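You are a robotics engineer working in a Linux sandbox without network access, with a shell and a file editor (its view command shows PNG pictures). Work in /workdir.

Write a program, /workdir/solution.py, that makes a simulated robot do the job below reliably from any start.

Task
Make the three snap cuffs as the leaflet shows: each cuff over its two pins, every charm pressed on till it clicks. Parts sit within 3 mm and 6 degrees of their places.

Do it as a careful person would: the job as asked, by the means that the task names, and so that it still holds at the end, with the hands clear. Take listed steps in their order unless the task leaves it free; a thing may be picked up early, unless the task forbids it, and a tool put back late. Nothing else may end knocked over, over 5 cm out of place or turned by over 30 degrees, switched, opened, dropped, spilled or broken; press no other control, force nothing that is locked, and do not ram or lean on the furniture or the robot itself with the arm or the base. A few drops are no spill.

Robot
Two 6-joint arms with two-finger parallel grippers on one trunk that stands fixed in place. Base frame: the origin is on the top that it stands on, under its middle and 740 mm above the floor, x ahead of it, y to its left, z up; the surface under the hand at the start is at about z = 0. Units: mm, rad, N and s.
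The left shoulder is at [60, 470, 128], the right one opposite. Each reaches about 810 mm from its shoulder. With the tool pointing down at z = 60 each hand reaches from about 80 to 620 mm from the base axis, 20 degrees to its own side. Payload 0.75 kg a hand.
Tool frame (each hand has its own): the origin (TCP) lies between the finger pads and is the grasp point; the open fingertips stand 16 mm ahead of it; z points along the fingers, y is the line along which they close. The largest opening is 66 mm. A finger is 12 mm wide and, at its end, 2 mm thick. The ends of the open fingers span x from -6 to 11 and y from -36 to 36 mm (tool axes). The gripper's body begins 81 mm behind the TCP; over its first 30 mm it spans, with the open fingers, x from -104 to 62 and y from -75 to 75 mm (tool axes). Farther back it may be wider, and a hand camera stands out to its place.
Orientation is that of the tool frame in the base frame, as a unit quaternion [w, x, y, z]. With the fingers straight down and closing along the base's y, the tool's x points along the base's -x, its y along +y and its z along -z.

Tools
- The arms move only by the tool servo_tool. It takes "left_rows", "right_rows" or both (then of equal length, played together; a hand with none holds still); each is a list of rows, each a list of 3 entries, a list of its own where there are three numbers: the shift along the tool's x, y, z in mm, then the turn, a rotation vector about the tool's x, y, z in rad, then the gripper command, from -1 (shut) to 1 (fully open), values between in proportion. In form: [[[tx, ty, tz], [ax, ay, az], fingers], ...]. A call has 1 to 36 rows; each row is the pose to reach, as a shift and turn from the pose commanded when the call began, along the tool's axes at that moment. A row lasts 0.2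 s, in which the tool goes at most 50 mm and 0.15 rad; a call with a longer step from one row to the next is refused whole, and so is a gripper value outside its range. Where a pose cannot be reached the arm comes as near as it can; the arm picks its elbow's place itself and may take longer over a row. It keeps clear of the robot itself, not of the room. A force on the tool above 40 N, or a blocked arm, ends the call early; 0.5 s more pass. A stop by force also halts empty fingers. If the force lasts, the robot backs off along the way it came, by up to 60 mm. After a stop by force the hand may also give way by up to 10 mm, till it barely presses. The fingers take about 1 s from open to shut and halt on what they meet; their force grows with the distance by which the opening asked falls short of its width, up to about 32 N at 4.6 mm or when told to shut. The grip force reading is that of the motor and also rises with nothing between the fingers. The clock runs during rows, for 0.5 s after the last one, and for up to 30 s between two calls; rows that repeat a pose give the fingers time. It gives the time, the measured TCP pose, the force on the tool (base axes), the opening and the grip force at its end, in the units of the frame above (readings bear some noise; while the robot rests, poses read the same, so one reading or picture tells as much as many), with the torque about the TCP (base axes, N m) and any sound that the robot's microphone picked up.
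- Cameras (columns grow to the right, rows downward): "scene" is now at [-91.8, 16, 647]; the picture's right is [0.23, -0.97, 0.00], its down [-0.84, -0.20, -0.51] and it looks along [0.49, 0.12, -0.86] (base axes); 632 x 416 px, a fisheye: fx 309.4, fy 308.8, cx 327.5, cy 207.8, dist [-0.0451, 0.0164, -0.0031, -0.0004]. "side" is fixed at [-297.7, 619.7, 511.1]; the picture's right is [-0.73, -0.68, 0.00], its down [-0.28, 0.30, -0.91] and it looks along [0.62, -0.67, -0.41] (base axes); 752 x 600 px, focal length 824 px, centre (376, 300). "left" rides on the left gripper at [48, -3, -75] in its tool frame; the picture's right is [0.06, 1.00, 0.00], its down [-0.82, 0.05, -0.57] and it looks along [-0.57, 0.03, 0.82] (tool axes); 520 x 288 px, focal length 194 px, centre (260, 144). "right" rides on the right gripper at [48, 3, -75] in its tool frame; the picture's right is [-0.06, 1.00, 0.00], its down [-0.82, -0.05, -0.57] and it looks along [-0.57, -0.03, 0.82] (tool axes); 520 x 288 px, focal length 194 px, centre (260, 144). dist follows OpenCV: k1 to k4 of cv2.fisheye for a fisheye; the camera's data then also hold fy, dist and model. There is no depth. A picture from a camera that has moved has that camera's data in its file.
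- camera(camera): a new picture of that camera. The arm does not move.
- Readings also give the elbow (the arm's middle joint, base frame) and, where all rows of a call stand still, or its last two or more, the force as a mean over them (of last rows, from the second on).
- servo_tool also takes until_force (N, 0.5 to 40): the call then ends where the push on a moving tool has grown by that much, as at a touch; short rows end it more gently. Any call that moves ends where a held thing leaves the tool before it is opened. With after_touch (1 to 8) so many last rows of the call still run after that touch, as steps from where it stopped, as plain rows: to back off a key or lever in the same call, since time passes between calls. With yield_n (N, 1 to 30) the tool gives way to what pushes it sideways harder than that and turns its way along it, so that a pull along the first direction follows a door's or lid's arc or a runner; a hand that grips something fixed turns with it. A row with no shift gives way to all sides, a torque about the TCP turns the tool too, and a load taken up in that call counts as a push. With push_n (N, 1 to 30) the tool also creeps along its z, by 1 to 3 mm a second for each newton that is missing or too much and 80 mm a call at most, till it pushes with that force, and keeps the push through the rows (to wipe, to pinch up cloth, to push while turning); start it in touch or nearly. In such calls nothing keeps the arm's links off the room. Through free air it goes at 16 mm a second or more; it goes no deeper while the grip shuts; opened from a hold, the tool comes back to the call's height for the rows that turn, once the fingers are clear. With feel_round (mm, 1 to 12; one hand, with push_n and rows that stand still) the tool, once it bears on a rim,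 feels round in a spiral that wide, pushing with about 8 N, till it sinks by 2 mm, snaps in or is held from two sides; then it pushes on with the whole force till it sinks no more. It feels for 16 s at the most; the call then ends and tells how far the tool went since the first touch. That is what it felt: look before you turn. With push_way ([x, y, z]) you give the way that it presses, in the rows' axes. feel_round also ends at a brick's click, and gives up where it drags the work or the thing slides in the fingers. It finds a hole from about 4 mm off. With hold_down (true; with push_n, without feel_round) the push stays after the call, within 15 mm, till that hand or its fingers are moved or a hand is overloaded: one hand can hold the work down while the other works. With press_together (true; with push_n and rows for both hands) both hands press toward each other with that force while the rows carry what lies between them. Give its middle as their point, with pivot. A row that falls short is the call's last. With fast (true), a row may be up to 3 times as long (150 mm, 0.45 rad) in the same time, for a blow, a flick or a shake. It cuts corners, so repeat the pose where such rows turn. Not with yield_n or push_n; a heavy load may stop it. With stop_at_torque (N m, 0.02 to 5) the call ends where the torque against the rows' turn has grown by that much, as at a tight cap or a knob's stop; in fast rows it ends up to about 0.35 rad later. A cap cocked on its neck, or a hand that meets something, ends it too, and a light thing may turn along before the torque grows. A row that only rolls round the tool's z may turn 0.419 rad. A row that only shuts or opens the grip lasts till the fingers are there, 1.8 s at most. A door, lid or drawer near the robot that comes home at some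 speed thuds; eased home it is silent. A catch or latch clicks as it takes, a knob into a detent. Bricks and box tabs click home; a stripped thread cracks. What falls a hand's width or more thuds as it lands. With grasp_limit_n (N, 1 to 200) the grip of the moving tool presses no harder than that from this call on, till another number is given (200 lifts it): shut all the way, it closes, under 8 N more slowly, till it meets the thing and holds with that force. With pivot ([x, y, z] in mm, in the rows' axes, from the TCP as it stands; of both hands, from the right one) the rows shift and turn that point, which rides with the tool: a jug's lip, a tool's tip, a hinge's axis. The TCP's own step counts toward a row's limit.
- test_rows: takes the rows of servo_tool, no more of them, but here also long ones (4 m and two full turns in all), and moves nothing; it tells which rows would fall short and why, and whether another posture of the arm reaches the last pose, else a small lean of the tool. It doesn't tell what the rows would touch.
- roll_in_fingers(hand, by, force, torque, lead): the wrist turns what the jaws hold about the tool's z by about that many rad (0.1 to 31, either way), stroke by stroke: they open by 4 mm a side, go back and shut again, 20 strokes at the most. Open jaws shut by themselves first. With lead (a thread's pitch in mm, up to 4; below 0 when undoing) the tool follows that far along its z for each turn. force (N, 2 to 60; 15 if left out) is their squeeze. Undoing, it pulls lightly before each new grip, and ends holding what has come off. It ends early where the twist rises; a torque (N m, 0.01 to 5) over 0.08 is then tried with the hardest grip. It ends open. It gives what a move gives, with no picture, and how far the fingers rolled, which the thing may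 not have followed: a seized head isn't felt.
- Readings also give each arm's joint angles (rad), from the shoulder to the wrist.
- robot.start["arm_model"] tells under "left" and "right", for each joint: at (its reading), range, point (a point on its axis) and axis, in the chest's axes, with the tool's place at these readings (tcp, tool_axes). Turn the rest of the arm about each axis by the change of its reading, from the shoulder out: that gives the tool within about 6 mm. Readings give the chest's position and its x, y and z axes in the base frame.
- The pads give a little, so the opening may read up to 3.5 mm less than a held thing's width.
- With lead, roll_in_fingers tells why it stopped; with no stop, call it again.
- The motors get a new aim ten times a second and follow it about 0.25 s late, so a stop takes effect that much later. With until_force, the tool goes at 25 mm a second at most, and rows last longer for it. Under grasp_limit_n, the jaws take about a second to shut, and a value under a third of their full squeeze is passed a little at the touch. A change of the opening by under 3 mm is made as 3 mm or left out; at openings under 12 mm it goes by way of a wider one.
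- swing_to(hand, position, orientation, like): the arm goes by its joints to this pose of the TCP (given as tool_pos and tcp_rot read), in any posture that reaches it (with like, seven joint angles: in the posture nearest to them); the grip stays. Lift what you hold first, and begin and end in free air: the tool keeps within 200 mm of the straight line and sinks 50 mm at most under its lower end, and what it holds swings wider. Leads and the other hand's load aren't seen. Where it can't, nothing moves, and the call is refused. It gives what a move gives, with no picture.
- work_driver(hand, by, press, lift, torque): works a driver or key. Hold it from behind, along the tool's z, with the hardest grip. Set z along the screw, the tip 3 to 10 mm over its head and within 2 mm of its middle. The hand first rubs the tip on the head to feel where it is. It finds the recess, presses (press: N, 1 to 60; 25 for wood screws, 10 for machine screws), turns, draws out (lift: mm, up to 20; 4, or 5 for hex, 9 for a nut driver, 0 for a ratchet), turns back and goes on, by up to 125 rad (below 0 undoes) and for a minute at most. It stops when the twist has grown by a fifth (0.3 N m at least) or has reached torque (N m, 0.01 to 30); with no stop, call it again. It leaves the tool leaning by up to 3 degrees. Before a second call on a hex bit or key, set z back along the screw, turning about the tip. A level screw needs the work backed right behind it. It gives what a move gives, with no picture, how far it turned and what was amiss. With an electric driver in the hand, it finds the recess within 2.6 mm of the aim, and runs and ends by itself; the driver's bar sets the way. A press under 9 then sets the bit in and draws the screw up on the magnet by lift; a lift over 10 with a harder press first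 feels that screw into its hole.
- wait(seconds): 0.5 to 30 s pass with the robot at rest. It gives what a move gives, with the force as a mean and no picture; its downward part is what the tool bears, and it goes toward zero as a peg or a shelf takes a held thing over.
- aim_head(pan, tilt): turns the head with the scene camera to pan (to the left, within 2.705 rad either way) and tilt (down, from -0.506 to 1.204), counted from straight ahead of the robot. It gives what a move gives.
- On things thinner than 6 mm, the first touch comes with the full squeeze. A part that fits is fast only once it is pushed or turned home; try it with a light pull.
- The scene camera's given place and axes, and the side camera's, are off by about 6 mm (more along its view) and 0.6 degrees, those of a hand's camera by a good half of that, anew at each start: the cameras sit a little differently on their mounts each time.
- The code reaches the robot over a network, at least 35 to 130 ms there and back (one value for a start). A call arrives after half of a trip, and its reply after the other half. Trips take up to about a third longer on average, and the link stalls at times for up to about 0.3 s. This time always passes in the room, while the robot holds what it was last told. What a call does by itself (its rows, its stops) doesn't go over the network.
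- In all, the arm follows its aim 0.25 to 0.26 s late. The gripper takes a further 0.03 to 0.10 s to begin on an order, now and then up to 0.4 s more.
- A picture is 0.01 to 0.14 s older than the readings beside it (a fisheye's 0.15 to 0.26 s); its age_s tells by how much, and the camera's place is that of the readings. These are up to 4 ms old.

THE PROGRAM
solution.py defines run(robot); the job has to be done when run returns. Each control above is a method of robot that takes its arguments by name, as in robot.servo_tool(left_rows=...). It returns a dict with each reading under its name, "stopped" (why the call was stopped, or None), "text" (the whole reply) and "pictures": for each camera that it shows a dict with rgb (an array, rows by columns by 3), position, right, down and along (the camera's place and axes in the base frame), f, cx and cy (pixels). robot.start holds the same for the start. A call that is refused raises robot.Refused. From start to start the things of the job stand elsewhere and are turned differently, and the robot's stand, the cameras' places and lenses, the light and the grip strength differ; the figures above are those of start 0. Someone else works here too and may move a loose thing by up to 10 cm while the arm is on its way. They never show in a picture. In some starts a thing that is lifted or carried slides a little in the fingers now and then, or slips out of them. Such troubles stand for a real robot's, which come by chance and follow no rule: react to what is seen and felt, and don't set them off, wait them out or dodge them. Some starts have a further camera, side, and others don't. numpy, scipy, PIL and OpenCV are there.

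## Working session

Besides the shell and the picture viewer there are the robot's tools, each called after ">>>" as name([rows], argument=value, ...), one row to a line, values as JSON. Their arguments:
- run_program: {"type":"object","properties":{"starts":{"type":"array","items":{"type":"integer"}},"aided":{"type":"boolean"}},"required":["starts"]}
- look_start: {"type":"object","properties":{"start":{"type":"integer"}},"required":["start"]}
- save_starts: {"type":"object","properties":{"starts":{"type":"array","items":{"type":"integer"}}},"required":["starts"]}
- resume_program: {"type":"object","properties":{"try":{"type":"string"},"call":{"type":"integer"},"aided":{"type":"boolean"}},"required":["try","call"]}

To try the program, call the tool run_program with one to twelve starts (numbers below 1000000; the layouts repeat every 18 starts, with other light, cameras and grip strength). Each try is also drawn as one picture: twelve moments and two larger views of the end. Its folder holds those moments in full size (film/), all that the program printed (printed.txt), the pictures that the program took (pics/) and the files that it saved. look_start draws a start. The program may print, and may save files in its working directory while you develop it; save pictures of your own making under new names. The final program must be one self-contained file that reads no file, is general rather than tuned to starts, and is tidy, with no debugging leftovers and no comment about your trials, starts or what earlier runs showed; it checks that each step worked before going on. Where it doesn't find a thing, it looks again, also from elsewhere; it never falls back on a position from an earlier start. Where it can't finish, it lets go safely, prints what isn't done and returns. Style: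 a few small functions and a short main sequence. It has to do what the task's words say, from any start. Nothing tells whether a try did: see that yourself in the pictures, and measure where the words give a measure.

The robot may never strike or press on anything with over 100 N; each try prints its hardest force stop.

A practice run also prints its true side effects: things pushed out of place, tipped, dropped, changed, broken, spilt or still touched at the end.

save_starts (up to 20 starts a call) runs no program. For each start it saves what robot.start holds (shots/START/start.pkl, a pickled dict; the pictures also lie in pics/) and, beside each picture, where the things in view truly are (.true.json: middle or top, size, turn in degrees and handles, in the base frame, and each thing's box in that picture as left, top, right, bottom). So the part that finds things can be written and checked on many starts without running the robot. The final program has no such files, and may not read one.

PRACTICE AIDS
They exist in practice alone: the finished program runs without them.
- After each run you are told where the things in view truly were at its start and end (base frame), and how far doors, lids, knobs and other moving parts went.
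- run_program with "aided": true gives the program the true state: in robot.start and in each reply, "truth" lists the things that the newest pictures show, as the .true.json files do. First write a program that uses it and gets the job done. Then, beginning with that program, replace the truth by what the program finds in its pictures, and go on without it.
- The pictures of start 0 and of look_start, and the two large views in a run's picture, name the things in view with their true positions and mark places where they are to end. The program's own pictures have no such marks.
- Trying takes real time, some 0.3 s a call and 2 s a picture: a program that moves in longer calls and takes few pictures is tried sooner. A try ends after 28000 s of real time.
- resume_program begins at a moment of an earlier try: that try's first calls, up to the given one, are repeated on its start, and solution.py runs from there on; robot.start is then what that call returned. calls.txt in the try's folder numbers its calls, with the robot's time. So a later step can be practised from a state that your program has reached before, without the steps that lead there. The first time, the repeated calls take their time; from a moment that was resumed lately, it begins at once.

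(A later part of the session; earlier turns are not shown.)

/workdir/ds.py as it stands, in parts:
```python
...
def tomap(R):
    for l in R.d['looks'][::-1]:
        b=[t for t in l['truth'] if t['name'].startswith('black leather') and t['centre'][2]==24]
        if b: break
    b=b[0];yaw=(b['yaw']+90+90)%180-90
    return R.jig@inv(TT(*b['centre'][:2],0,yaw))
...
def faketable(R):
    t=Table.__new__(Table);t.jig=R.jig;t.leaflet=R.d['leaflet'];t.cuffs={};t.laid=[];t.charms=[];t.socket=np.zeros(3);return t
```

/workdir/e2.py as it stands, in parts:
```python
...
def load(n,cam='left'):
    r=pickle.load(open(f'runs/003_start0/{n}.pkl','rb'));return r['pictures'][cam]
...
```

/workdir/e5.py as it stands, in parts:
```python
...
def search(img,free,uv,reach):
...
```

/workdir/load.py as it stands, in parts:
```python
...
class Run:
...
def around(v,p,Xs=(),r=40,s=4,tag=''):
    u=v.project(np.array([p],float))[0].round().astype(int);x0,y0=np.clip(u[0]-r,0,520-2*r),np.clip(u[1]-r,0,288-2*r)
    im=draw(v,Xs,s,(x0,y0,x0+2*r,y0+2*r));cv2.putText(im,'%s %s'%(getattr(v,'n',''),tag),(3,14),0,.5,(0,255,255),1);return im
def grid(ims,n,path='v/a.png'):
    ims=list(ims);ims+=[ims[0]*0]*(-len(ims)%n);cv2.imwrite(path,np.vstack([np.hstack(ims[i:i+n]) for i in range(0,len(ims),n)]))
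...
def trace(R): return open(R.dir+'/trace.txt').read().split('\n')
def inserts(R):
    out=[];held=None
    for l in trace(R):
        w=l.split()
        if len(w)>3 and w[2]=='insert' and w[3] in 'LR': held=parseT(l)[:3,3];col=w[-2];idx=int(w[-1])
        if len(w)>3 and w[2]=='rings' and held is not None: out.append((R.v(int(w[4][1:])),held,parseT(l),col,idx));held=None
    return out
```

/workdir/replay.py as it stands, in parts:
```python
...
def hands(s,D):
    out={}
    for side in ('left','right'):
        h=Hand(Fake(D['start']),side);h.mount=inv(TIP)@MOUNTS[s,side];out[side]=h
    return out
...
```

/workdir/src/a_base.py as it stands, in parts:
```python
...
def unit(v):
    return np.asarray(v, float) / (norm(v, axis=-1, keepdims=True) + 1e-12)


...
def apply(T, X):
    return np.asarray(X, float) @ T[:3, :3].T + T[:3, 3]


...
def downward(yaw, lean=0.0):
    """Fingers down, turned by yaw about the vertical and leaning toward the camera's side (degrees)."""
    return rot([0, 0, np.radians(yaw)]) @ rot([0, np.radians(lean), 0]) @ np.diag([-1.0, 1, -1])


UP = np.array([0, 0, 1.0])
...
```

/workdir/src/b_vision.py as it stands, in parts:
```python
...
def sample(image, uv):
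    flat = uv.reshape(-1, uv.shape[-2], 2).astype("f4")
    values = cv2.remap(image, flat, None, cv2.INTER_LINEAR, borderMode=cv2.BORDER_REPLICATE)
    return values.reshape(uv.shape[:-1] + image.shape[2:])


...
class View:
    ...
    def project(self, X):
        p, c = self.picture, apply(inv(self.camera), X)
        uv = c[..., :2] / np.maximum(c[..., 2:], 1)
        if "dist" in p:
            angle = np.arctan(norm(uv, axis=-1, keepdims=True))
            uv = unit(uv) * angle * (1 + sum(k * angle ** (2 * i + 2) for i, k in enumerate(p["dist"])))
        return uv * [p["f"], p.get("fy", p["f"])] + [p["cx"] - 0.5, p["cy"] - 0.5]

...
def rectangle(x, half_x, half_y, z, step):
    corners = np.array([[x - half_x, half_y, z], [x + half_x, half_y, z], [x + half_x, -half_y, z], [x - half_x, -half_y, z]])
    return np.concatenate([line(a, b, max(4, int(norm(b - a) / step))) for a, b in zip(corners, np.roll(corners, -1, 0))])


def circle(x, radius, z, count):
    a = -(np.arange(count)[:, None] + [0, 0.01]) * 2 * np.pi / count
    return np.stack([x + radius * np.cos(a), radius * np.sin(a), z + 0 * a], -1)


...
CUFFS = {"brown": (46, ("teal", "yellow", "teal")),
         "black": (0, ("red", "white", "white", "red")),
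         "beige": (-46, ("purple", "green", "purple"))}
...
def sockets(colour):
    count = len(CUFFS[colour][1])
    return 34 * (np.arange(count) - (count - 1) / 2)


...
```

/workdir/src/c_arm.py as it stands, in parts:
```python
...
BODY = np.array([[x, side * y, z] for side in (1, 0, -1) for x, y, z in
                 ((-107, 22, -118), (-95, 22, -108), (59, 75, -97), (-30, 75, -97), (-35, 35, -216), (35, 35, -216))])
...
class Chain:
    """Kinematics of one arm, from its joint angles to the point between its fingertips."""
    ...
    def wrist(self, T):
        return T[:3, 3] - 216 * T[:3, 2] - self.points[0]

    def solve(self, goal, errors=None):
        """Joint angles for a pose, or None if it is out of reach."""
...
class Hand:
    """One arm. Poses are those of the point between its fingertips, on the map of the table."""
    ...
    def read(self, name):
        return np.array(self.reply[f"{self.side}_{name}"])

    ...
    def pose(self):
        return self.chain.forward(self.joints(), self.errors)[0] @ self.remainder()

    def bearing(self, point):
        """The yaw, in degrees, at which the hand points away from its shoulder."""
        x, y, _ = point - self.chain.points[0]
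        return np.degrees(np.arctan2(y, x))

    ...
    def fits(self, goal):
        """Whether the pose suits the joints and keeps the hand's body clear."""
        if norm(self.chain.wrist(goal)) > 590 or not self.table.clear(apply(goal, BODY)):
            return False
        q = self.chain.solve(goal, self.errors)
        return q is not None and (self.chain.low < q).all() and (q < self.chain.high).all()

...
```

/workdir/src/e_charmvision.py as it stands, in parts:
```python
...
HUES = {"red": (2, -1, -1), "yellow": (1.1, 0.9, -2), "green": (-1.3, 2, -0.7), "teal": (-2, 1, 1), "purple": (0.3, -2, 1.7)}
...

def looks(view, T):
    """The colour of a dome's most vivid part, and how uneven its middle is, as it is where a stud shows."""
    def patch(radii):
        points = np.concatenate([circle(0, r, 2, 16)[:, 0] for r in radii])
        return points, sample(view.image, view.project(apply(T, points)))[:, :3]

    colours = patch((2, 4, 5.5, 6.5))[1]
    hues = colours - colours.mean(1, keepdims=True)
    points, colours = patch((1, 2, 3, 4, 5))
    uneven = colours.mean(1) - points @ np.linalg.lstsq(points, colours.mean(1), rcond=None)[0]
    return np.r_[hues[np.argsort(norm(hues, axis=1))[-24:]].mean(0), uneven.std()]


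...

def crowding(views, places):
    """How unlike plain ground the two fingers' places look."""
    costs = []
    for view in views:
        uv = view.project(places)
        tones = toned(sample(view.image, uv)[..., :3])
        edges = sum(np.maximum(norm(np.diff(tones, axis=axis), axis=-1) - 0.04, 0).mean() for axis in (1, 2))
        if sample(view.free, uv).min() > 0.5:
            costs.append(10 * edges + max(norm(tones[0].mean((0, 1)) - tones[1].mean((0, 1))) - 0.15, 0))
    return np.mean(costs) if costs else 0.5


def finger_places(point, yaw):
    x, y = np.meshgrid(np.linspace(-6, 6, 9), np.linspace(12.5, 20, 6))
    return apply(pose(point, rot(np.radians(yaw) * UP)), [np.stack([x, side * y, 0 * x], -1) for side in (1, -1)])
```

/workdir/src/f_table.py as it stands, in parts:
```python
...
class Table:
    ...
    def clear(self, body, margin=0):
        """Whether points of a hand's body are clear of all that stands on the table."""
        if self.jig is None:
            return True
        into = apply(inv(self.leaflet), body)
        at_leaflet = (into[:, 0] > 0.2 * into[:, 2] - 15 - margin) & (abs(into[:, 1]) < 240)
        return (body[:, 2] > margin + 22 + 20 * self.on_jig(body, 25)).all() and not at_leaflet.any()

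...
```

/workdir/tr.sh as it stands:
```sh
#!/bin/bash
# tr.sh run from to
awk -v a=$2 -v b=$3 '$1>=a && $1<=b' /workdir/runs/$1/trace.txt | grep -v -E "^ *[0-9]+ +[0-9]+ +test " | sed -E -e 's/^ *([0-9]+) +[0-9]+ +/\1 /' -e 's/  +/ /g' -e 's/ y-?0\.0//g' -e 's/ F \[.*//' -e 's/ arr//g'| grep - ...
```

View /workdir/runs/027_start23/film.png

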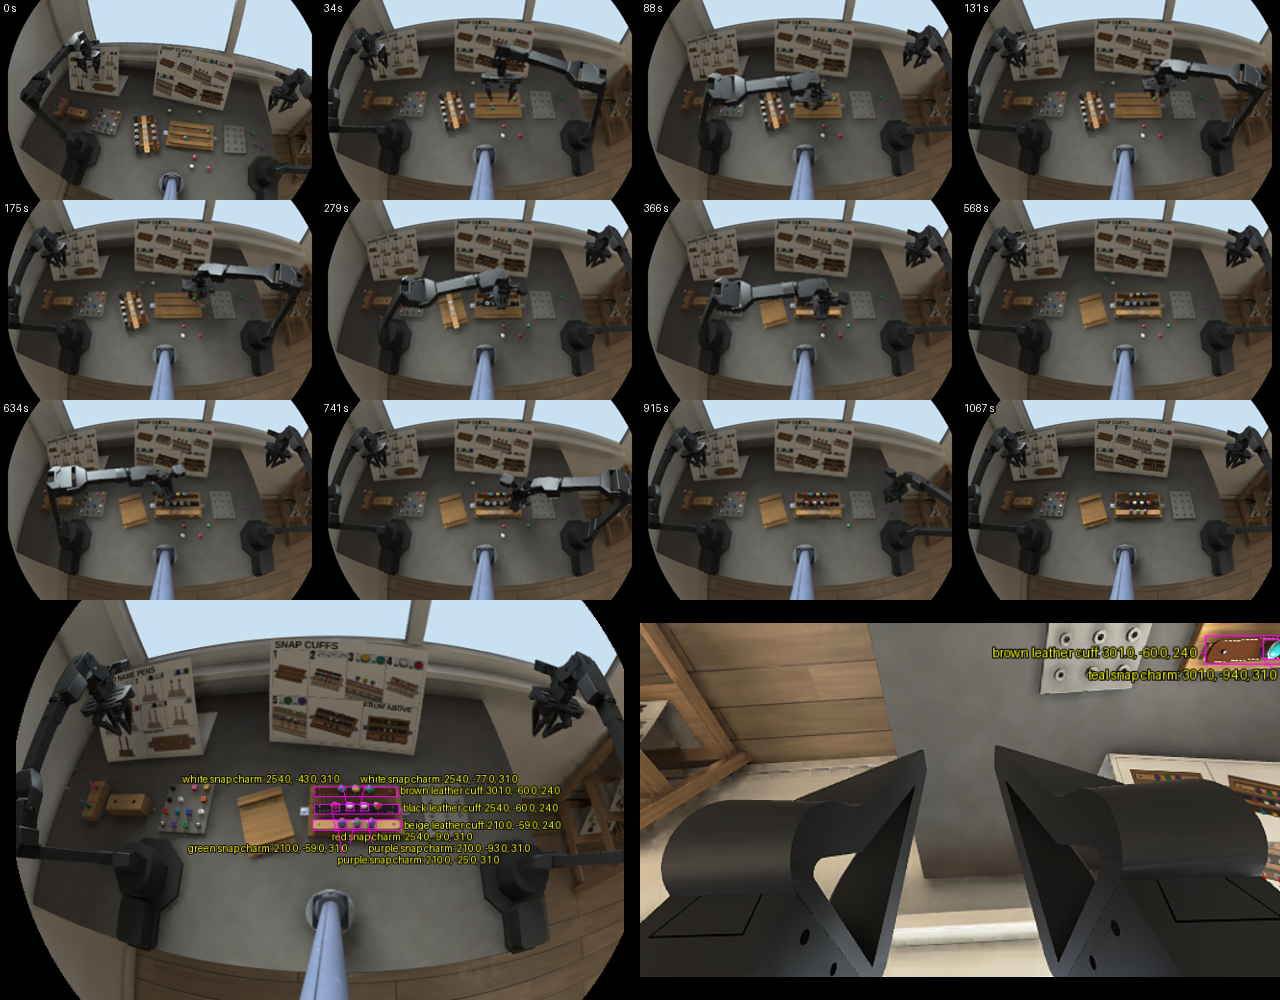

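```bash
cd /workdir; ./tr.sh 027_start23 100 118 "park|spot|survey" 150; echo; ./tr.sh 027_start29 352 450 "park|spot|settle|approach !!" 150 | head -70; grep -c "approach !!" runs/027_start29/trace.txt; grep "approach !!" runs/027_start29/trace.txt | sed -E 's/.*reaches//' | tr -d "\n')" | tr -s ' ' | cut -c1-1200
cat > t.py <<'E'
from ds import *
R=Run('027_start23')
ims=[]
for n,yaw in ((75,12),(85,12),(92,-18)):
    v=R.v(n);p=np.array((270.6,-146.2,21.4));ims.append(around(v,p,[finger_places(p-[0,0,3.5],yaw).reshape(-1,3),apply(R.jig,rectangle(46,9,104,20,3)),apply(R.jig,rectangle(0,9,104,20,3))],r=70,s=3))
grid(ims,3)
E
python t.py
```

```text
100 clear_jig 
100 inspect [ 280. -148. 12.]
102 move T(282.3 -144.7 57.0 y-124.4 t0) miss [ 3.8 3.6 7.8 0.8 -0.9 0. ]
102 approach -> R yaw 56 (0) lean 0
109 rim -> [v103 v106 v109] T(270.5 -145.9 21.6 y0.1 t4) [-0.5 -2.9 9.6] 0.90
109 inspect -> Charm(green T(270.5 -145.9 21.6 t0) n3) TRUE green [282.0, -146.0, 19.0] t0
109 pick Charm(green T(270.5 -145.9 21.6 t0) n3)
111 approach -> R yaw -3 (-60) lean 0
112 grip -> 32 32.40
112 close_on R T(270.5 -145.9 21.6 t0)
113 rim -> [v113] T(270.3 -146.3 21.6 t1) [-0.2 -0.4 0. ] 0.97
115 settle -> [-0.6 -0.3 0.8 0. 0.1 -0.3]
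116 move T(270.3 -146.3 16.6 y177.0 t0) miss [-1.3 -0.7 -0.1 -0. 0.1 0.2]
118 settle -> [-0.2 -0.2 -0.2 0.2 0. 0.3]

355 rim -> [v352 v355] T(148.2 -89.0 9.8 y0.4 t11) [ 0.2 0. -2.2] 0.93
355 inspect -> Charm(white T(148.2 -89.0 9.5 t0) n2) TRUE white [147.0, -94.0, 7.0] t0
355 fetch -> Charm(white T(148.2 -89.0 9.5 t0) n2)
355 pick Charm(white T(148.2 -89.0 9.5 t0) n2) 
357 approach -> R yaw 47 (-30) lean 0
358 grip -> 32 30.40
358 close_on R T(148.2 -89.0 9.5 t0)
359 rim -> [v359] T(148.7 -88.7 9.5 t0) [ 0.5 0.2 -0. ] 0.83
363 move T(148.7 -88.7 4.5 y-133.0 t0) miss [-1.2 -0.3 0.2 0.1 0.3 -0.1]
365 grip -> 0 17.20
365 close_on -> T(0.8 0.0 -4.5 y-132.9 t0)
366 pick -> [R T(0.8 0.0 -4.5 y-132.9 t0)]
366 insert R T(0.8 0.0 -4.5 y-132.9 t0) black 1
368 >> STOP stopped in row 8 (right hand): the held thing left the tool; the commanded pose is now the measured one
368 move T(312.2 -9.8 59.0 y-118.7 t0) miss [66.1 29.7 -2.9 -0.8 0.1 6. ]
368 insert !! Trouble('the right hand was stopped on its way')
368 set_charm !! Trouble('the right hand was stopped on its way')
368 let_go 
370 move T(300.0 -470.0 260.0 y180.0 t0) miss [ 1.6 1.5 5.5 -0.8 -0.5 -0. ]
373 survey -> v373 T(306.0 -4.0 0.0 t0) (112,-360,0.3) (120,-138,0.0) (146,-394,0.3) (156,-298,0.0) (184,-168,0.0) (222,-58,0.0) (230,-40,0.7) (252,-1
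373 set_charm black 1
373 fetch white
373 inspect [418. 34. 12.]
375 approach -> L yaw -51 (0) lean -12
382 rim -> [v376 v379 v382] T(415.3 35.0 9.5 t2) [ 0.3 -1. -2.5] 0.88
382 inspect -> Charm(white T(415.3 35.0 9.5 t0) n3) TRUE white [414.0, 29.0, 7.0] t0
382 fetch -> Charm(white T(415.3 35.0 9.5 t0) n3)
382 pick Charm(white T(415.3 35.0 9.5 t0) n3) 
384 approach -> L yaw -36 (15) lean -12
385 grip -> 32 31.70
385 close_on L T(415.3 35.0 9.5 t0)
386 rim -> [v386] T(415.1 34.7 9.5 t1) [-0.2 -0.3 0. ] 0.83
390 move T(415.3 34.5 4.5 y144.2 t12) miss [ 0.7 1.4 1.4 0.1 -0. 0. ]
396 grip -> 0 17.20
396 close_on -> T(-0.7 -0.0 -4.2 y143.7 t12)
397 pick -> [L T(-0.7 -0.0 -4.2 y143.7 t12)]
397 insert L T(-0.7 -0.0 -4.2 y143.7 t12) black 1
399 approach -> L yaw -63 (0) lean -12
400 rings -> v400 black T(306.6 -4.9 20.3 y90.2 t0) [ 0.6 -0.9 0.3 -0. 0. 0.2] 0.88
403 move T(306.8 -22.0 28.6 y116.6 t12) miss [-0.2 0.3 -1.6 0.2 0.2 0. ]
413 >> heard: snap
414 move T(305.4 -20.7 28.0 y116.6 t12) miss [-0.2 -0.1 -0.8 -0. 0.1 -0.3]
414 press -> True 30.2:2 30.2:2 30.1:4 30.1:5 30.0:7 29.8:10 29.9:12 29.8:15 29.8:14 29.6:15 28.0:16 28.8:-3 dxy [-1.7 1.6 -2.2 0.5 0.1 0.1]
415 grip -> 30 30.40
416 insert -> True
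416 set_charm black 2
416 fetch white
416 inspect [222. -58. 12.]
418 approach -> L yaw -73 (0) lean 0
422 rim -> [v419 v422] T(219.7 -59.2 9.6 y0.3 t10) [ 0.7 -1.2 -2.4] 0.85
422 inspect -> Charm(upside down T(219.7 -59.2 9.5 t0) n2) TRUE white [218.0, -64.0, 7.0] t180
422 turn_over Charm(upside down T(219.7 -59.2 9.5 t0) n2)
422 pick Charm(upside down T(219.7 -59.2 9.5 t0) n2)
424 approach -> L yaw 2 (75) lean 0
425 grip -> 32 33.30
425 close_on L T(219.7 -59.2 9.5 t0)
426 rim -> [v426] T(219.9 -58.7 9.5 t1) [ 0.2 0.5 -0. ] 0.81
434 move T(219.9 -58.7 4.5 y-178.2 t0) miss [ 0.2 -0.7 0.6 -0.1 -0. 0. ]
435 grip -> 0 17.20
435 close_on -> T(-0.1 -0.0 -5.5 y-178.2 t0)
436 pick -> [L T(-0.1 -0.0 -5.5 y-178.2 t0)]
436 stage L T(-0.1 -0.0 -5.5 y-178.2 t0) [39 -46]
436 stage !! Trouble('no room to put a charm down')
436 turn_over !! Trouble('no room to put a charm down')
436 fetch !! Trouble('no room to put a charm down')
436 set_charm !! Trouble('no room to put a charm down')
436 let_go 
437 move T(220.5 -58.8 24.6 y-178.2 t0) miss [ 0.1 -0.5 1.8 -0.2 -0. -0. ]
438 move T(220.4 -58.3 16.8 y-178.2 t0) miss [ 0.4 0.1 2.4 -0.2 -0.2 0.1]
439 move T(220.0 -58.3 8.4 y-178.3 t0) miss [ 0.1 -1.1 2.8 -0.3 -0.1 -0. ]
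81
 368 569 approach !! Trouble(the right hand was stopped on its way [186. 114. 0.] [206. 144. 0.] [174. 86. 0.] [176. 144. 0.] [174. 56. 0.] [156. 110. 0.] [144. 82. 0.] [180. 174. 0.] [176. 26. 0.] [146. 140. 0.] [144. 52. 0.] [126. 106. 0.] [150. 170. 0.] [146. 22. 0.] [176. -4. 0.] [116. 70. 0.] [116. 136. 0.] [120. 166. 0.] [116. 40. 0.] [98. 94. 0.] [146. -8. 0.] [118. 10. 0.] [ 88. 124. 0.] [164. -32. 0.] [86. 66. 0.] [ 92. 154. 0.] [114. 196. 0.] [ 68. 100. 0.] [118. -20. 0.] [ 86. 184. 0.] [ 64. 142. 0.] [136. -44. 0.] [160. -62. 0.] [356. 156. 0.] [398. 152. 0.] [ 58. 172. 0.] [ 44. 118. 0.] [106. -48. 0.] [132. -74. 0.] [160. -92. 0.] [102. -78. 0.] [ 78. -60. 0.] [ 178. -116. 0.] [430. -20. 0.] [428. 152. 0.] [ 74. -90. 0.] [430. -50. 0.] [436. 182. 0.] [430. -80. 0.] [428. 116. 0.] [ 44. -96. 0.] [430. 86. 0.] [ 62. -120. 0.] [458. 158. 0.] [ 430. -110. 0.] [456. 102. 0.] [ 54. -150. 0.] [ 422. -140. 0.] [ 126. -196. 0.] [476. 182. 0.] [470. 130. 0.] [488. 154. 0.] [ 62. -180. 0.] [ 94. -198. 0.] [ 160. -220. 0.] [ 430. -170. 0.] [ 130. -226. 0.] [ 66. -210. 0.] [ 174. -248. 0.] [ 100. -228. 0.] [ 432. -200. 0.] [458. -8. 0.] [ 36. -214. 0.] [ 118. -254. 0.] [ 72. -240. 
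```

View /workdir/v/a.png

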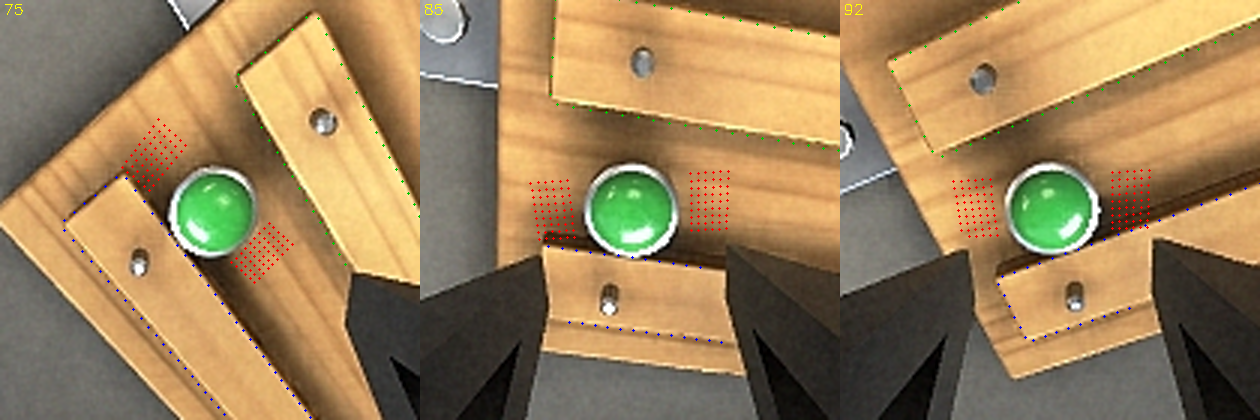

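```bash
cd /workdir; cat > t.py <<'E'
from ds import *
import types
def mk(name):
    R=Run(name);t=faketable(R);t.laid=list(CUFFS);hs=[]
    for side in ('right','left'):
        h=Hand.__new__(Hand);h.side=side;h.table=t;h.chain=Chain(R.d['start'],side);h.errors,h.mount=R.d['hands'][side];h.sign=1 if side=='left' else -1;hs.append(h)
    t.hands=hs;return R,t
if __name__=='__main__':
  for name in ('027_start29','027_start31'):
    R,t=mk(name)
    print(name,t.hands[0].chain.low,t.hands[0].chain.high)
    for h in t.hands: print(h.side,h.errors[:6]*57.3)
    h=t.hands[1]
    for p in ((186,114,0),(206,144,0),(180,174,0)):
      p=np.array(p,float)
      for turn in (-90,-60,-30,0,30,60,90):
        s=''
        for lean in (39,-46):
            g=pose(p+5*UP,downward(h.bearing(p)+turn,lean));q=h.chain.solve(g,h.errors)
            s+=' | %d w%d c%d %s'%(h.fits(g),norm(h.chain.wrist(g)),t.clear(apply(g,BODY)),None if q is None else ''.join('-+'[int(x>hi)] if not lo<x<hi else '.' for x,lo,hi in zip(q,h.chain.low,h.chain.high)))
        if p[1]!=144: print(p[:2],turn,s)
E
cp t.py mkt.py; python t.py
```

```text
027_start29 [-2.97 -1.74  0.11 -2.97  0.4  -2.97] [1.33 1.14 3.03 2.97 2.12 2.97]
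right [-0.27  0.25 -0.18  1.63 -1.16 -0.43]
left [-0.69  0.11 -0.15  1.69  0.39  0.57]
[186. 114.] -90  | 0 w412 c1 +..... | 0 w415 c0 ......
[186. 114.] -60  | 0 w470 c1 +..... | 1 w337 c1 ......
[186. 114.] -30  | 0 w508 c1 +..... | 1 w266 c1 ......
[186. 114.] 0  | 0 w522 c0 ...... | 0 w234 c1 ....-.
[186. 114.] 30  | 0 w508 c0 ...... | 0 w266 c1 +.....
[186. 114.] 60  | 0 w470 c0 ...... | 0 w337 c1 +.....
[186. 114.] 90  | 1 w412 c1 ...... | 0 w415 c1 +.....
[180. 174.] -90  | 0 w359 c1 +..... | 1 w363 c1 ......
[180. 174.] -60  | 0 w415 c1 +..... | 1 w286 c1 ......
[180. 174.] -30  | 0 w452 c1 +..... | 1 w214 c1 ......
[180. 174.] 0  | 0 w464 c0 ...... | 0 w180 c1 ....-.
[180. 174.] 30  | 0 w452 c0 ...... | 0 w214 c1 +.....
[180. 174.] 60  | 0 w415 c0 ...... | 0 w286 c1 +.....
[180. 174.] 90  | 1 w359 c1 ...... | 0 w363 c1 +.....
027_start31 [-2.97 -1.74  0.11 -2.97  0.4  -2.97] [1.33 1.14 3.03 2.97 2.12 2.97]
right [ 0.94  0.29 -0.24 -3.8  -0.19 -2.93]
left [-0.46  0.14 -0.4   1.79  0.12  1.47]
[186. 114.] -90  | 0 w411 c1 +..... | 0 w415 c0 ......
[186. 114.] -60  | 0 w470 c1 +..... | 1 w337 c1 ......
[186. 114.] -30  | 0 w508 c1 +..... | 1 w265 c1 ......
[186. 114.] 0  | 0 w521 c0 ...... | 0 w234 c1 ....-.
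[186. 114.] 30  | 0 w508 c0 ...... | 0 w265 c1 +.....
[186. 114.] 60  | 0 w470 c0 ...... | 0 w337 c1 +.....
[186. 114.] 90  | 1 w411 c1 ...... | 0 w415 c1 +.....
[180. 174.] -90  | 0 w359 c1 +..... | 1 w362 c1 ......
[180. 174.] -60  | 0 w415 c1 +..... | 1 w286 c1 ......
[180. 174.] -30  | 0 w451 c1 +..... | 1 w214 c1 ......
[180. 174.] 0  | 0 w464 c0 ...... | 0 w180 c1 ....-.
[180. 174.] 30  | 0 w451 c0 ...... | 0 w214 c1 +.....
[180. 174.] 60  | 0 w415 c0 ...... | 0 w286 c1 +.....
[180. 174.] 90  | 1 w359 c1 ...... | 0 w362 c1 +.....
```

```bash
cd /workdir; cat > t.py <<'E'
from ds import *
import os
for name in [n for n in sorted(os.listdir('runs')) if n[:3] in('023','027') and 'start31' not in n]:
    R=Run(name);M=tomap(R)
    L=trace(R);staged=[np.array(list(map(float,re.search(r'stage -> \[Charm\(\w+ T\((\S+) (\S+)',l).groups()))) for l in L if 'stage -> ' in l]
    seen={};out=[]
    for n,tr in [(0,R.d['start'].get('truth',[]))]+[(l['n'],l['truth']) for l in R.d['looks']]:
        for t in tr:
            if not('snap charm' in t['name'] or 'cuff' in t['name']): continue
            p=apply(M,t['centre']);k=t['name'].split()[0]+t['name'][-1]
            if p[2]>23: continue
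            S=seen.setdefault(k,[])
            if all(norm(p[:2]-q[:2])>8 for _,q in S) and all(norm(p[:2]-s)>12 for s in staged): S.append((n,p))
    lim=lambda k:1 if k[-1]=='f' or k[:-1] in('yellow','green') else 2
    print(name,{k:[(n,*p.round().astype(int).tolist()) for n,p in S] for k,S in seen.items() if len(S)>lim(k)},[l.split()[0] for l in L if 'held thing left' in l])
E
python t.py
```

```text
023_start0 {} []
023_start14 {'tealm': [(0, 442, -363, 7), (0, 408, -137, 7), (248, 387, -354, 4)]} []
023_start16 {'purplem': [(0, 334, -382, 7), (0, 69, -331, 7), (863, 330, -375, 7)]} []
023_start4 {'tealm': [(0, 410, -16, 7), (0, 331, -211, 7), (147, 364, -242, 4)]} []
023_start7 {'yellowm': [(0, 495, -291, 7), (304, 466, -230, 7)], 'redm': [(0, 325, -127, 7), (0, 67, -128, 7), (914, 334, -128, 7)]} ['904']
023_start9 {'whitem': [(0, 220, 57, 7), (0, 405, -120, 7), (951, 189, -291, 4)]} []
027_start19 {} []
027_start20 {'purplem': [(0, 396, 49, 7), (0, 427, 0, 7), (132, 467, 54, 4)]} []
027_start21 {} []
027_start23 {'tealm': [(0, 222, -33, 19), (0, 291, -419, 7), (297, 414, 114, 4)]} []
027_start24 {'purplem': [(0, 168, -354, 7), (0, 194, -173, 7), (326, 159, -99, 4)]} []
027_start26 {} []
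027_start28 {} []
027_start29 {'whitem': [(0, 148, -89, 7), (0, 415, 34, 7), (376, 219, -59, 7)]} ['368']
027_start30 {'redm': [(0, 450, -77, 7), (0, 448, 40, 7), (295, 407, -15, 7)]} []
027_start33 {} []
027_start35 {} []
```

```bash
cd /workdir; ./tr.sh 027_start31 1473 1500 "park|spot" 190; grep -A1 -E "^ *1498" runs/027_start31/trace.txt | tail -3 | cut -c1-300;  ./tr.sh 027_start23 297 335 "park|spot" 150 | head -30
```

```text
1473 pick -> [R T(0.2 -0.0 -3.8 y-88.7 t0)]
1473 stage R T(0.2 -0.0 -3.8 y-88.7 t0)
1475 >> heard: pop
1475 approach -> R yaw 66 (0) lean -0
1475 set_down R T(0.2 -0.0 -3.8 y-88.7 t0) [ 204. -148. 6.]
1477 move T(204.1 -147.8 4.2 y-114.1 t0) miss [-0.8 0.8 0.1 0.1 0.1 0.4]
1478 move T(204.9 -148.6 4.1 y-114.5 t0) miss [-0.2 -0. -0.1 0. 0. 0. ]
1479 grip -> 30 30.10
1480 stage -> [Charm(None T(204.0 -148.0 9.5 t0) n0) 65.92]
1480 inspect [ 204. -148. 9.5]
1482 approach -> R yaw 66 (0) lean 0
1489 rim -> [v1483 v1486 v1489] T(209.3 -141.4 6.6 t2) [ 0.3 0.6 -2.9] 1.00
1489 inspect -> Charm(white T(209.3 -141.4 9.5 t0) n3) TRUE white [217.0, -151.0, 4.0] t0
1489 pick Charm(white T(209.3 -141.4 9.5 t0) n3) 
1491 approach -> R yaw 66 (0) lean 0
1492 grip -> 32 33.00
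1492 close_on R T(209.3 -141.4 9.5 t0)
1493 rim -> [v1493] T(208.7 -142.2 9.5 t0) [ 0.4 0.2 -0. ] 1.00
1496 settle -> [-0.5 0.4 0.2 -0. -0. -0. ]
1497 move T(208.7 -142.2 4.5 y-114.4 t0) miss [ 0.7 -0. 1. 0.1 0. -0.1]
1497 settle -> [ 0.7 -0. 1. 0.1 0. -0.1]
1498 >> STOP stopped in row 1 (right hand): the force on the tool passed its limit at 40 N (the readings are from after the stop); the commanded pose is now the me
1498 grip -> 0 17.30
1498 close_on -> T(-0.1 -0.0 -5.6 y-114.0 t0)
1499 pick -> [R T(-0.1 -0.0 -5.6 y-114.0 t0)]
1499 insert R T(-0.1 -0.0 -5.6 y-114.0 t0) black 1
1498  2030       grip -> 0 17.30
1498  2030     close_on -> T(-0.1 -0.0 -5.6 y-114.0 t0)
1499  2032   pick -> [R T(-0.1 -0.0 -5.6 y-114.0 t0)]
297 inspect -> None TRUE teal [424.0, 114.0, 4.0] t0
297 inspect [ 92. -76. 12.]
299 move T(300.0 470.0 260.0 y180.0 t0) miss [ 0.5 -0.8 5.6 0.9 -0.4 0.1]
301 move T(98.3 -89.2 54.7 y-64.6 t24) miss [-0.7 5.9 7.9 1.4 0.4 -0.3]
301 approach -> R yaw 115 (30) lean -24
305 rim -> [v302 v305] T(84.8 -77.0 9.4 t4) [-1.2 2. -2.6] 0.93
305 inspect -> Charm(white T(84.8 -77.0 9.5 t0) n2) TRUE white [98.0, -78.0, 7.0] t0
305 inspect [380. 66. 12.]
309 approach -> L yaw -52 (0) lean 0
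313 rim -> [v310 v313] T(376.1 68.1 10.1 t3) [ 0.1 -0.9 -1.9] 1.00
313 inspect -> Charm(white T(376.1 68.1 9.5 t0) n2) TRUE white [388.0, 68.0, 7.0] t0
313 inspect [ 134. -204. 12.]
315 move T(300.0 470.0 260.0 y180.0 t0) miss [ 1.7 0.5 5.2 0.9 -0.8 -0.1]
317 move T(135.1 -200.1 57.0 y-105.6 t0) miss [ 0.3 5.5 6. 1.5 -0.2 -0.4]
317 approach -> R yaw 74 (0) lean 0
324 rim -> [v318 v321 v324] T(131.0 -204.7 9.6 y0.2 t8) [ 0. 0.3 -2.4] 0.81
324 inspect -> Charm(green T(131.0 -204.7 9.5 t0) n3) TRUE green [143.0, -206.0, 7.0] t0
324 inspect [ 206. -472. 12.]
326 move T(210.0 -472.1 57.0 y179.2 t0) miss [ 4.8 -4.5 2.7 -1.2 -0.5 0.4]
326 approach -> R yaw -1 (0) lean 0
332 move T(202.2 -528.1 54.0 y179.2 t0) miss [ 1. -4.5 2.3 -1.3 0.3 0.1]
333 rim -> [v327 v330 v333] T(200.1 -472.8 9.8 t1) [ 1.1 0.2 -2.2] 1.00
333 inspect -> Charm(purple T(200.1 -472.8 9.5 t0) n3) TRUE purple [215.0, -472.0, 7.0] t0
333 inspect [ 226. -426. 12.]
335 approach -> R yaw 15 (0) lean 0
```

```bash
cd /workdir; cp -r src src_old3; cat ed.py; cat > e8.py <<'E'
from ed import *
import re
p='src/e_charmvision.py';s=open(p).read()
a=s.index('def looks(');b=s.index('def crowding(')
s=s[:a]+'''def patch(view, T, z, *radii):
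    """Points on circles round a frame's axis, and their colours."""
    points = np.concatenate([circle(0, r, z, 16)[:, 0] for r in radii])
    return points, sample(view.image, view.project(apply(T, points)))[:, :3]


def has_hole(views, T):
    """Whether a face is that of an empty socket, with a dark middle."""
    return np.median([np.median(patch(view, T, 0, 5, 6)[1][:, 2]) - np.median(patch(view, T, 0, 0.5, 1, 1.5)[1][:, 2]) for view in views]) > 0.5


def looks(view, T):
    """The hue of a dome's most vivid part against its rim, and how uneven its middle is, as it is where a stud shows."""
    rim = patch(view, T, 0, 8, 8.5)[1]
    colours = patch(view, T, 2, 2, 4, 5.5, 6.5)[1] - rim[np.argsort(rim.min(1))[-8:]].mean(0)
    hues = colours - colours.mean(1, keepdims=True)
    points, colours = patch(view, T, 2, 1, 2, 3, 4, 5)
    uneven = colours.mean(1) - points @ np.linalg.lstsq(points, colours.mean(1), rcond=None)[0]
    return np.r_[hues[np.argsort(norm(hues, axis=1))[-16:]].mean(0), uneven.std()]


def colour_of(views, T):
    *hue, uneven = np.median([looks(view, T) for view in views], 0)
    if norm(hue) > (0.3 if uneven > 0.04 else 0.09):
        return max(HUES, key=lambda name: unit(HUES[name]) @ hue)
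    return "upside down" if uneven > 0.04 else "white"


'''+s[b:]
open(p,'w').write(s)
E
python e8.py; cat > t.py <<'E'
from ds import *
import os
from collections import defaultdict,Counter
res=pickle.load(open('set2.pkl','rb'))
def hv(view,T): return np.median(patch(view, T, 0, 5, 6)[1][:, 2]) - np.median(patch(view, T, 0, 0.5, 1, 1.5)[1][:, 2])
F=defaultdict(list);C=Counter();R=None
for r in res:
    if R is None or not R.dir.endswith(r['run']): R=Run(r['run'])
    vs=[R.v(n) for n in r['ns']];col=r['col']
    if col=='none' and r['said']=='white': col='yellow' if np.median([l[2] for l in r['looks']])<-.05 else 'white'
    T=r['T'] if r['T'][2,2]<.97 else pose(r['T'][:3,3])
    l=np.median([looks(v,T) for v in vs],0);h=[hv(v,T) for v in vs]
    F[col].append([np.median(h),min(h),max(h),norm(l[:3]),l[3]]);C[col,'hole' if has_hole(vs,T) else colour_of(vs,T)]+=1
print(sorted(C.items()))
for k,v in F.items():
    v=np.sort(v,0);print(k,v[0],v[1],v[-2],v[-1])
H=defaultdict(list)
for name in [n for n in sorted(os.listdir('runs')) if n[:3] in('023','027')]:
    R=Run(name)
    for v,held,cuff,col,idx in inserts(R):
        T=cuff@pose([sockets(col)[idx],0,7]);H[col].append((round(hv(v,T),2),name[9:],v.n))
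for k,v in H.items(): print(k,len(v),sorted(v)[:12],max(v))
E
python t.py
```

```text
def sub(f,*pairs):
    s=open(f).read()
    for a,b in zip(pairs[::2],pairs[1::2]):
        assert a in s,(f,a)
        s=s.replace(a,b)
    open(f,'w').write(s)
def cut(f,a,b,new):
    s=open(f).read();i=s.index(a);j=s.index(b,i+1) if b else len(s)
    open(f,'w').write(s[:i]+new+s[j:])
[(('down', 'upside down'), 22), (('green', 'green'), 42), (('none', 'hole'), 65), (('purple', 'purple'), 108), (('red', 'red'), 81), (('teal', 'teal'), 76), (('white', 'white'), 84), (('yellow', 'yellow'), 46)]
purple [-0.05 -0.08 -0.05  0.41  0.03] [-0.04 -0.08 -0.04  0.42  0.03] [0.01 0.01 0.02 0.57 0.1 ] [0.01 0.01 0.03 0.57 0.11]
teal [-0.14 -0.14 -0.07  0.65  0.05] [-0.06 -0.09 -0.04  0.67  0.06] [0.05 0.02 0.06 0.97 0.13] [0.06 0.06 0.07 0.98 0.13]
none [0.83 0.09 1.02 0.01 0.25] [0.88 0.66 1.07 0.01 0.3 ] [1.67 1.67 1.79 0.26 0.71] [1.73 1.73 1.83 0.26 0.72]
red [-0.31 -0.46 -0.24  0.69  0.04] [-0.29 -0.41 -0.24  0.69  0.05] [0.23 0.19 0.37 0.89 0.16] [0.25 0.21 0.41 0.9  0.18]
white [-0.02 -0.03 -0.01  0.    0.  ] [-0.01 -0.02 -0.    0.    0.  ] [0.   0.   0.01 0.03 0.01] [0.   0.   0.36 0.06 0.01]
green [-0.23 -0.36 -0.18  0.44  0.05] [-0.08 -0.28 -0.05  0.44  0.06] [0.12 0.01 0.17 0.57 0.13] [0.17 0.05 0.19 0.6  0.15]
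yellow [-0.38 -0.41 -0.35  0.21  0.02] [-0.24 -0.3  -0.14  0.21  0.02] [0.29 0.25 0.34 0.97 0.06] [0.33 0.25 0.38 1.02 0.06]
down [-0.2  -0.27 -0.13  0.    0.07] [-0.14 -0.18  0.05  0.01  0.08] [0.32 0.23 0.49 0.06 0.19] [0.4  0.26 0.86 0.23 0.2 ]
brown 53 [(np.float32(0.86), '24', 178), (np.float32(0.93), '20', 240), (np.float32(1.04), '29', 210), (np.float32(1.18), '24', 245), (np.float32(1.22), '4', 180), (np.float32(1.25), '24', 344), (np.float32(1.26), '9', 271), (np.float32(1.3), '20', 312), (np.float32(1.31), '29', 286), (np.float32(1.31), '33', 239), (np.float32(1.35), '33', 142), (np.float32(1.38), '29', 245)] (np.float32(1.96), '7', 597)
black 75 [(np.float32(0.03), '31', 1140), (np.float32(0.04), '31', 2326), (np.float32(0.14), '31', 1183), (np.float32(0.15), '31', 1826), (np.float32(0.16), '31', 1350), (np.float32(0.48), '31', 1502), (np.float32(0.83), '16', 446), (np.float32(1.04), '4', 601), (np.float32(1.05), '29', 400), (np.float32(1.1), '9', 1075), (np.float32(1.12), '29', 514), (np.float32(1.15), '29', 551)] (np.float32(2.02), '23', 514)
beige 62 [(np.float32(-0.02), '31', 3327), (np.float32(0.01), '31', 2946), (np.float32(0.02), '31', 2631), (np.float32(0.02), '31', 2880), (np.float32(0.02), '31', 3152), (np.float32(0.03), '31', 2750), (np.float32(0.03), '31', 2822), (np.float32(0.03), '31', 3011), (np.float32(0.03), '31', 3093), (np.float32(0.03), '31', 3217), (np.float32(0.09), '31', 2681), (np.float32(0.37), '0', 609)] (np.float32(1.23), '21', 730)
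```

```bash
cd /workdir; cat > t.py <<'E'
from ds import *
import os
def hv(view,T): return np.median(patch(view, T, 0, 5, 6)[1],0) - np.median(patch(view, T, 0, 0.5, 1, 1.5)[1],0)
H=[]
for name in [n for n in sorted(os.listdir('runs')) if n[:3] in('023','027') and 't31' not in n]:
    R=Run(name)
    for v,held,cuff,col,idx in inserts(R):
        T=cuff@pose([sockets(col)[idx],0,7]);h=hv(v,T)
        if col=='beige' or h[2]<1: H.append((h[2],h,around(v,T[:3,3],[patch(v,T,0,1.5,6)[0]],r=26,s=3,tag=name[9:]+' %.2f'%h[2])))
H.sort(key=lambda h:h[0]);print([h[1] for h in H[:16]]);grid([h[2] for h in H[:16]],8)
E
python t.py
```

```text
[array([-0.18,  0.05,  0.37], dtype=float32), array([-0.09,  0.09,  0.37], dtype=float32), array([-0.12,  0.07,  0.38], dtype=float32), array([-0.18,  0.05,  0.42], dtype=float32), array([-0.13,  0.09,  0.42], dtype=float32), array([-0.04,  0.13,  0.42], dtype=float32), array([-0.13,  0.11,  0.44], dtype=float32), array([-0.07,  0.16,  0.48], dtype=float32), array([-0.03,  0.19,  0.49], dtype=float32), array([-0.06,  0.16,  0.49], dtype=float32), array([-0.07,  0.15,  0.5 ], dtype=float32), array([-0.02,  0.23,  0.55], dtype=float32), array([0.04, 0.26, 0.59], dtype=float32), array([0.12, 0.32, 0.61], dtype=float32), array([0.14, 0.34, 0.64], dtype=float32), array([0.12, 0.33, 0.66], dtype=float32)]
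```

View /workdir/v/a.png

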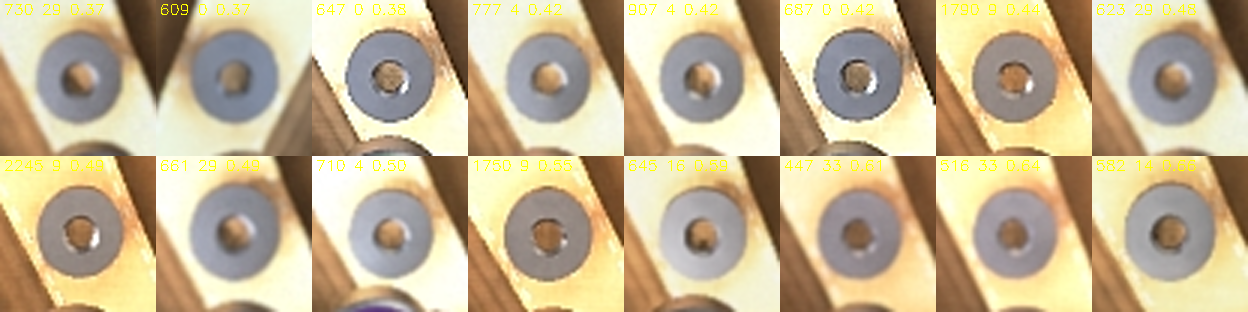

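```bash
cd /workdir; cat > t.py <<'E'
from ds import *
import os
from collections import defaultdict,Counter
res=pickle.load(open('set2.pkl','rb'))
def hv(view,T):
    d=patch(view, T, 0, 4.8)[1]-np.median(patch(view, T, 0, 0.5,1,1.5)[1],0)
    return [np.percentile(d@t,p) for t in ((-1,0,2),(-1.5,0,2.5)) for p in (10,25)]
F=defaultdict(list);R=None
for r in res:
    if R is None or not R.dir.endswith(r['run']): R=Run(r['run'])
    vs=[R.v(n) for n in r['ns']];col=r['col']
    if col=='none' and r['said']=='white': col='yellow'
    T=r['T'] if r['T'][2,2]<.97 else pose(r['T'][:3,3])
    h=[hv(v,T) for v in vs];F[col].append(np.median(h,0))
    if col!='none': F['single']+=h
for name in [n for n in sorted(os.listdir('runs')) if n[:3] in('023','027') and 't31' not in n]:
    R=Run(name)
    for v,held,cuff,col,idx in inserts(R): F['S'+col].append(hv(v,cuff@pose([sockets(col)[idx],0,7])))
for k,v in F.items():
    v=np.sort(v,0);print(k,*(v[:2] if k[0] in 'Sn' else v[-2:]))
E
python t.py
```

```text
purple [-0.01  0.01 -0.02  0.02] [-0.01  0.02  0.03  0.06]
single [0.51 0.54 0.54 0.61] [0.77 0.84 0.78 0.85]
teal [-0.22 -0.09 -0.33 -0.09] [0.06 0.11 0.11 0.2 ]
none [0.27 0.48 0.27 0.48] [0.84 1.16 0.87 1.19]
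red [0.01 0.18 0.01 0.23] [0.01 0.19 0.01 0.24]
white [-0.  0. -0.  0.] [-0.  0. -0.  0.]
green [-0.07 -0.02 -0.1  -0.05] [-0.05 -0.02 -0.08 -0.04]
yellow [0.15 0.25 0.19 0.32] [0.3  0.43 0.37 0.54]
down [0.23 0.27 0.26 0.31] [0.3  0.35 0.31 0.37]
Sbrown [0.85 0.85 0.81 0.81] [0.86 0.86 0.86 0.86]
Sblack [0.75 0.77 0.73 0.74] [1.03 1.04 1.   1.  ]
Sbeige [0.8  0.81 0.98 1.03] [0.8  0.82 1.02 1.05]
```

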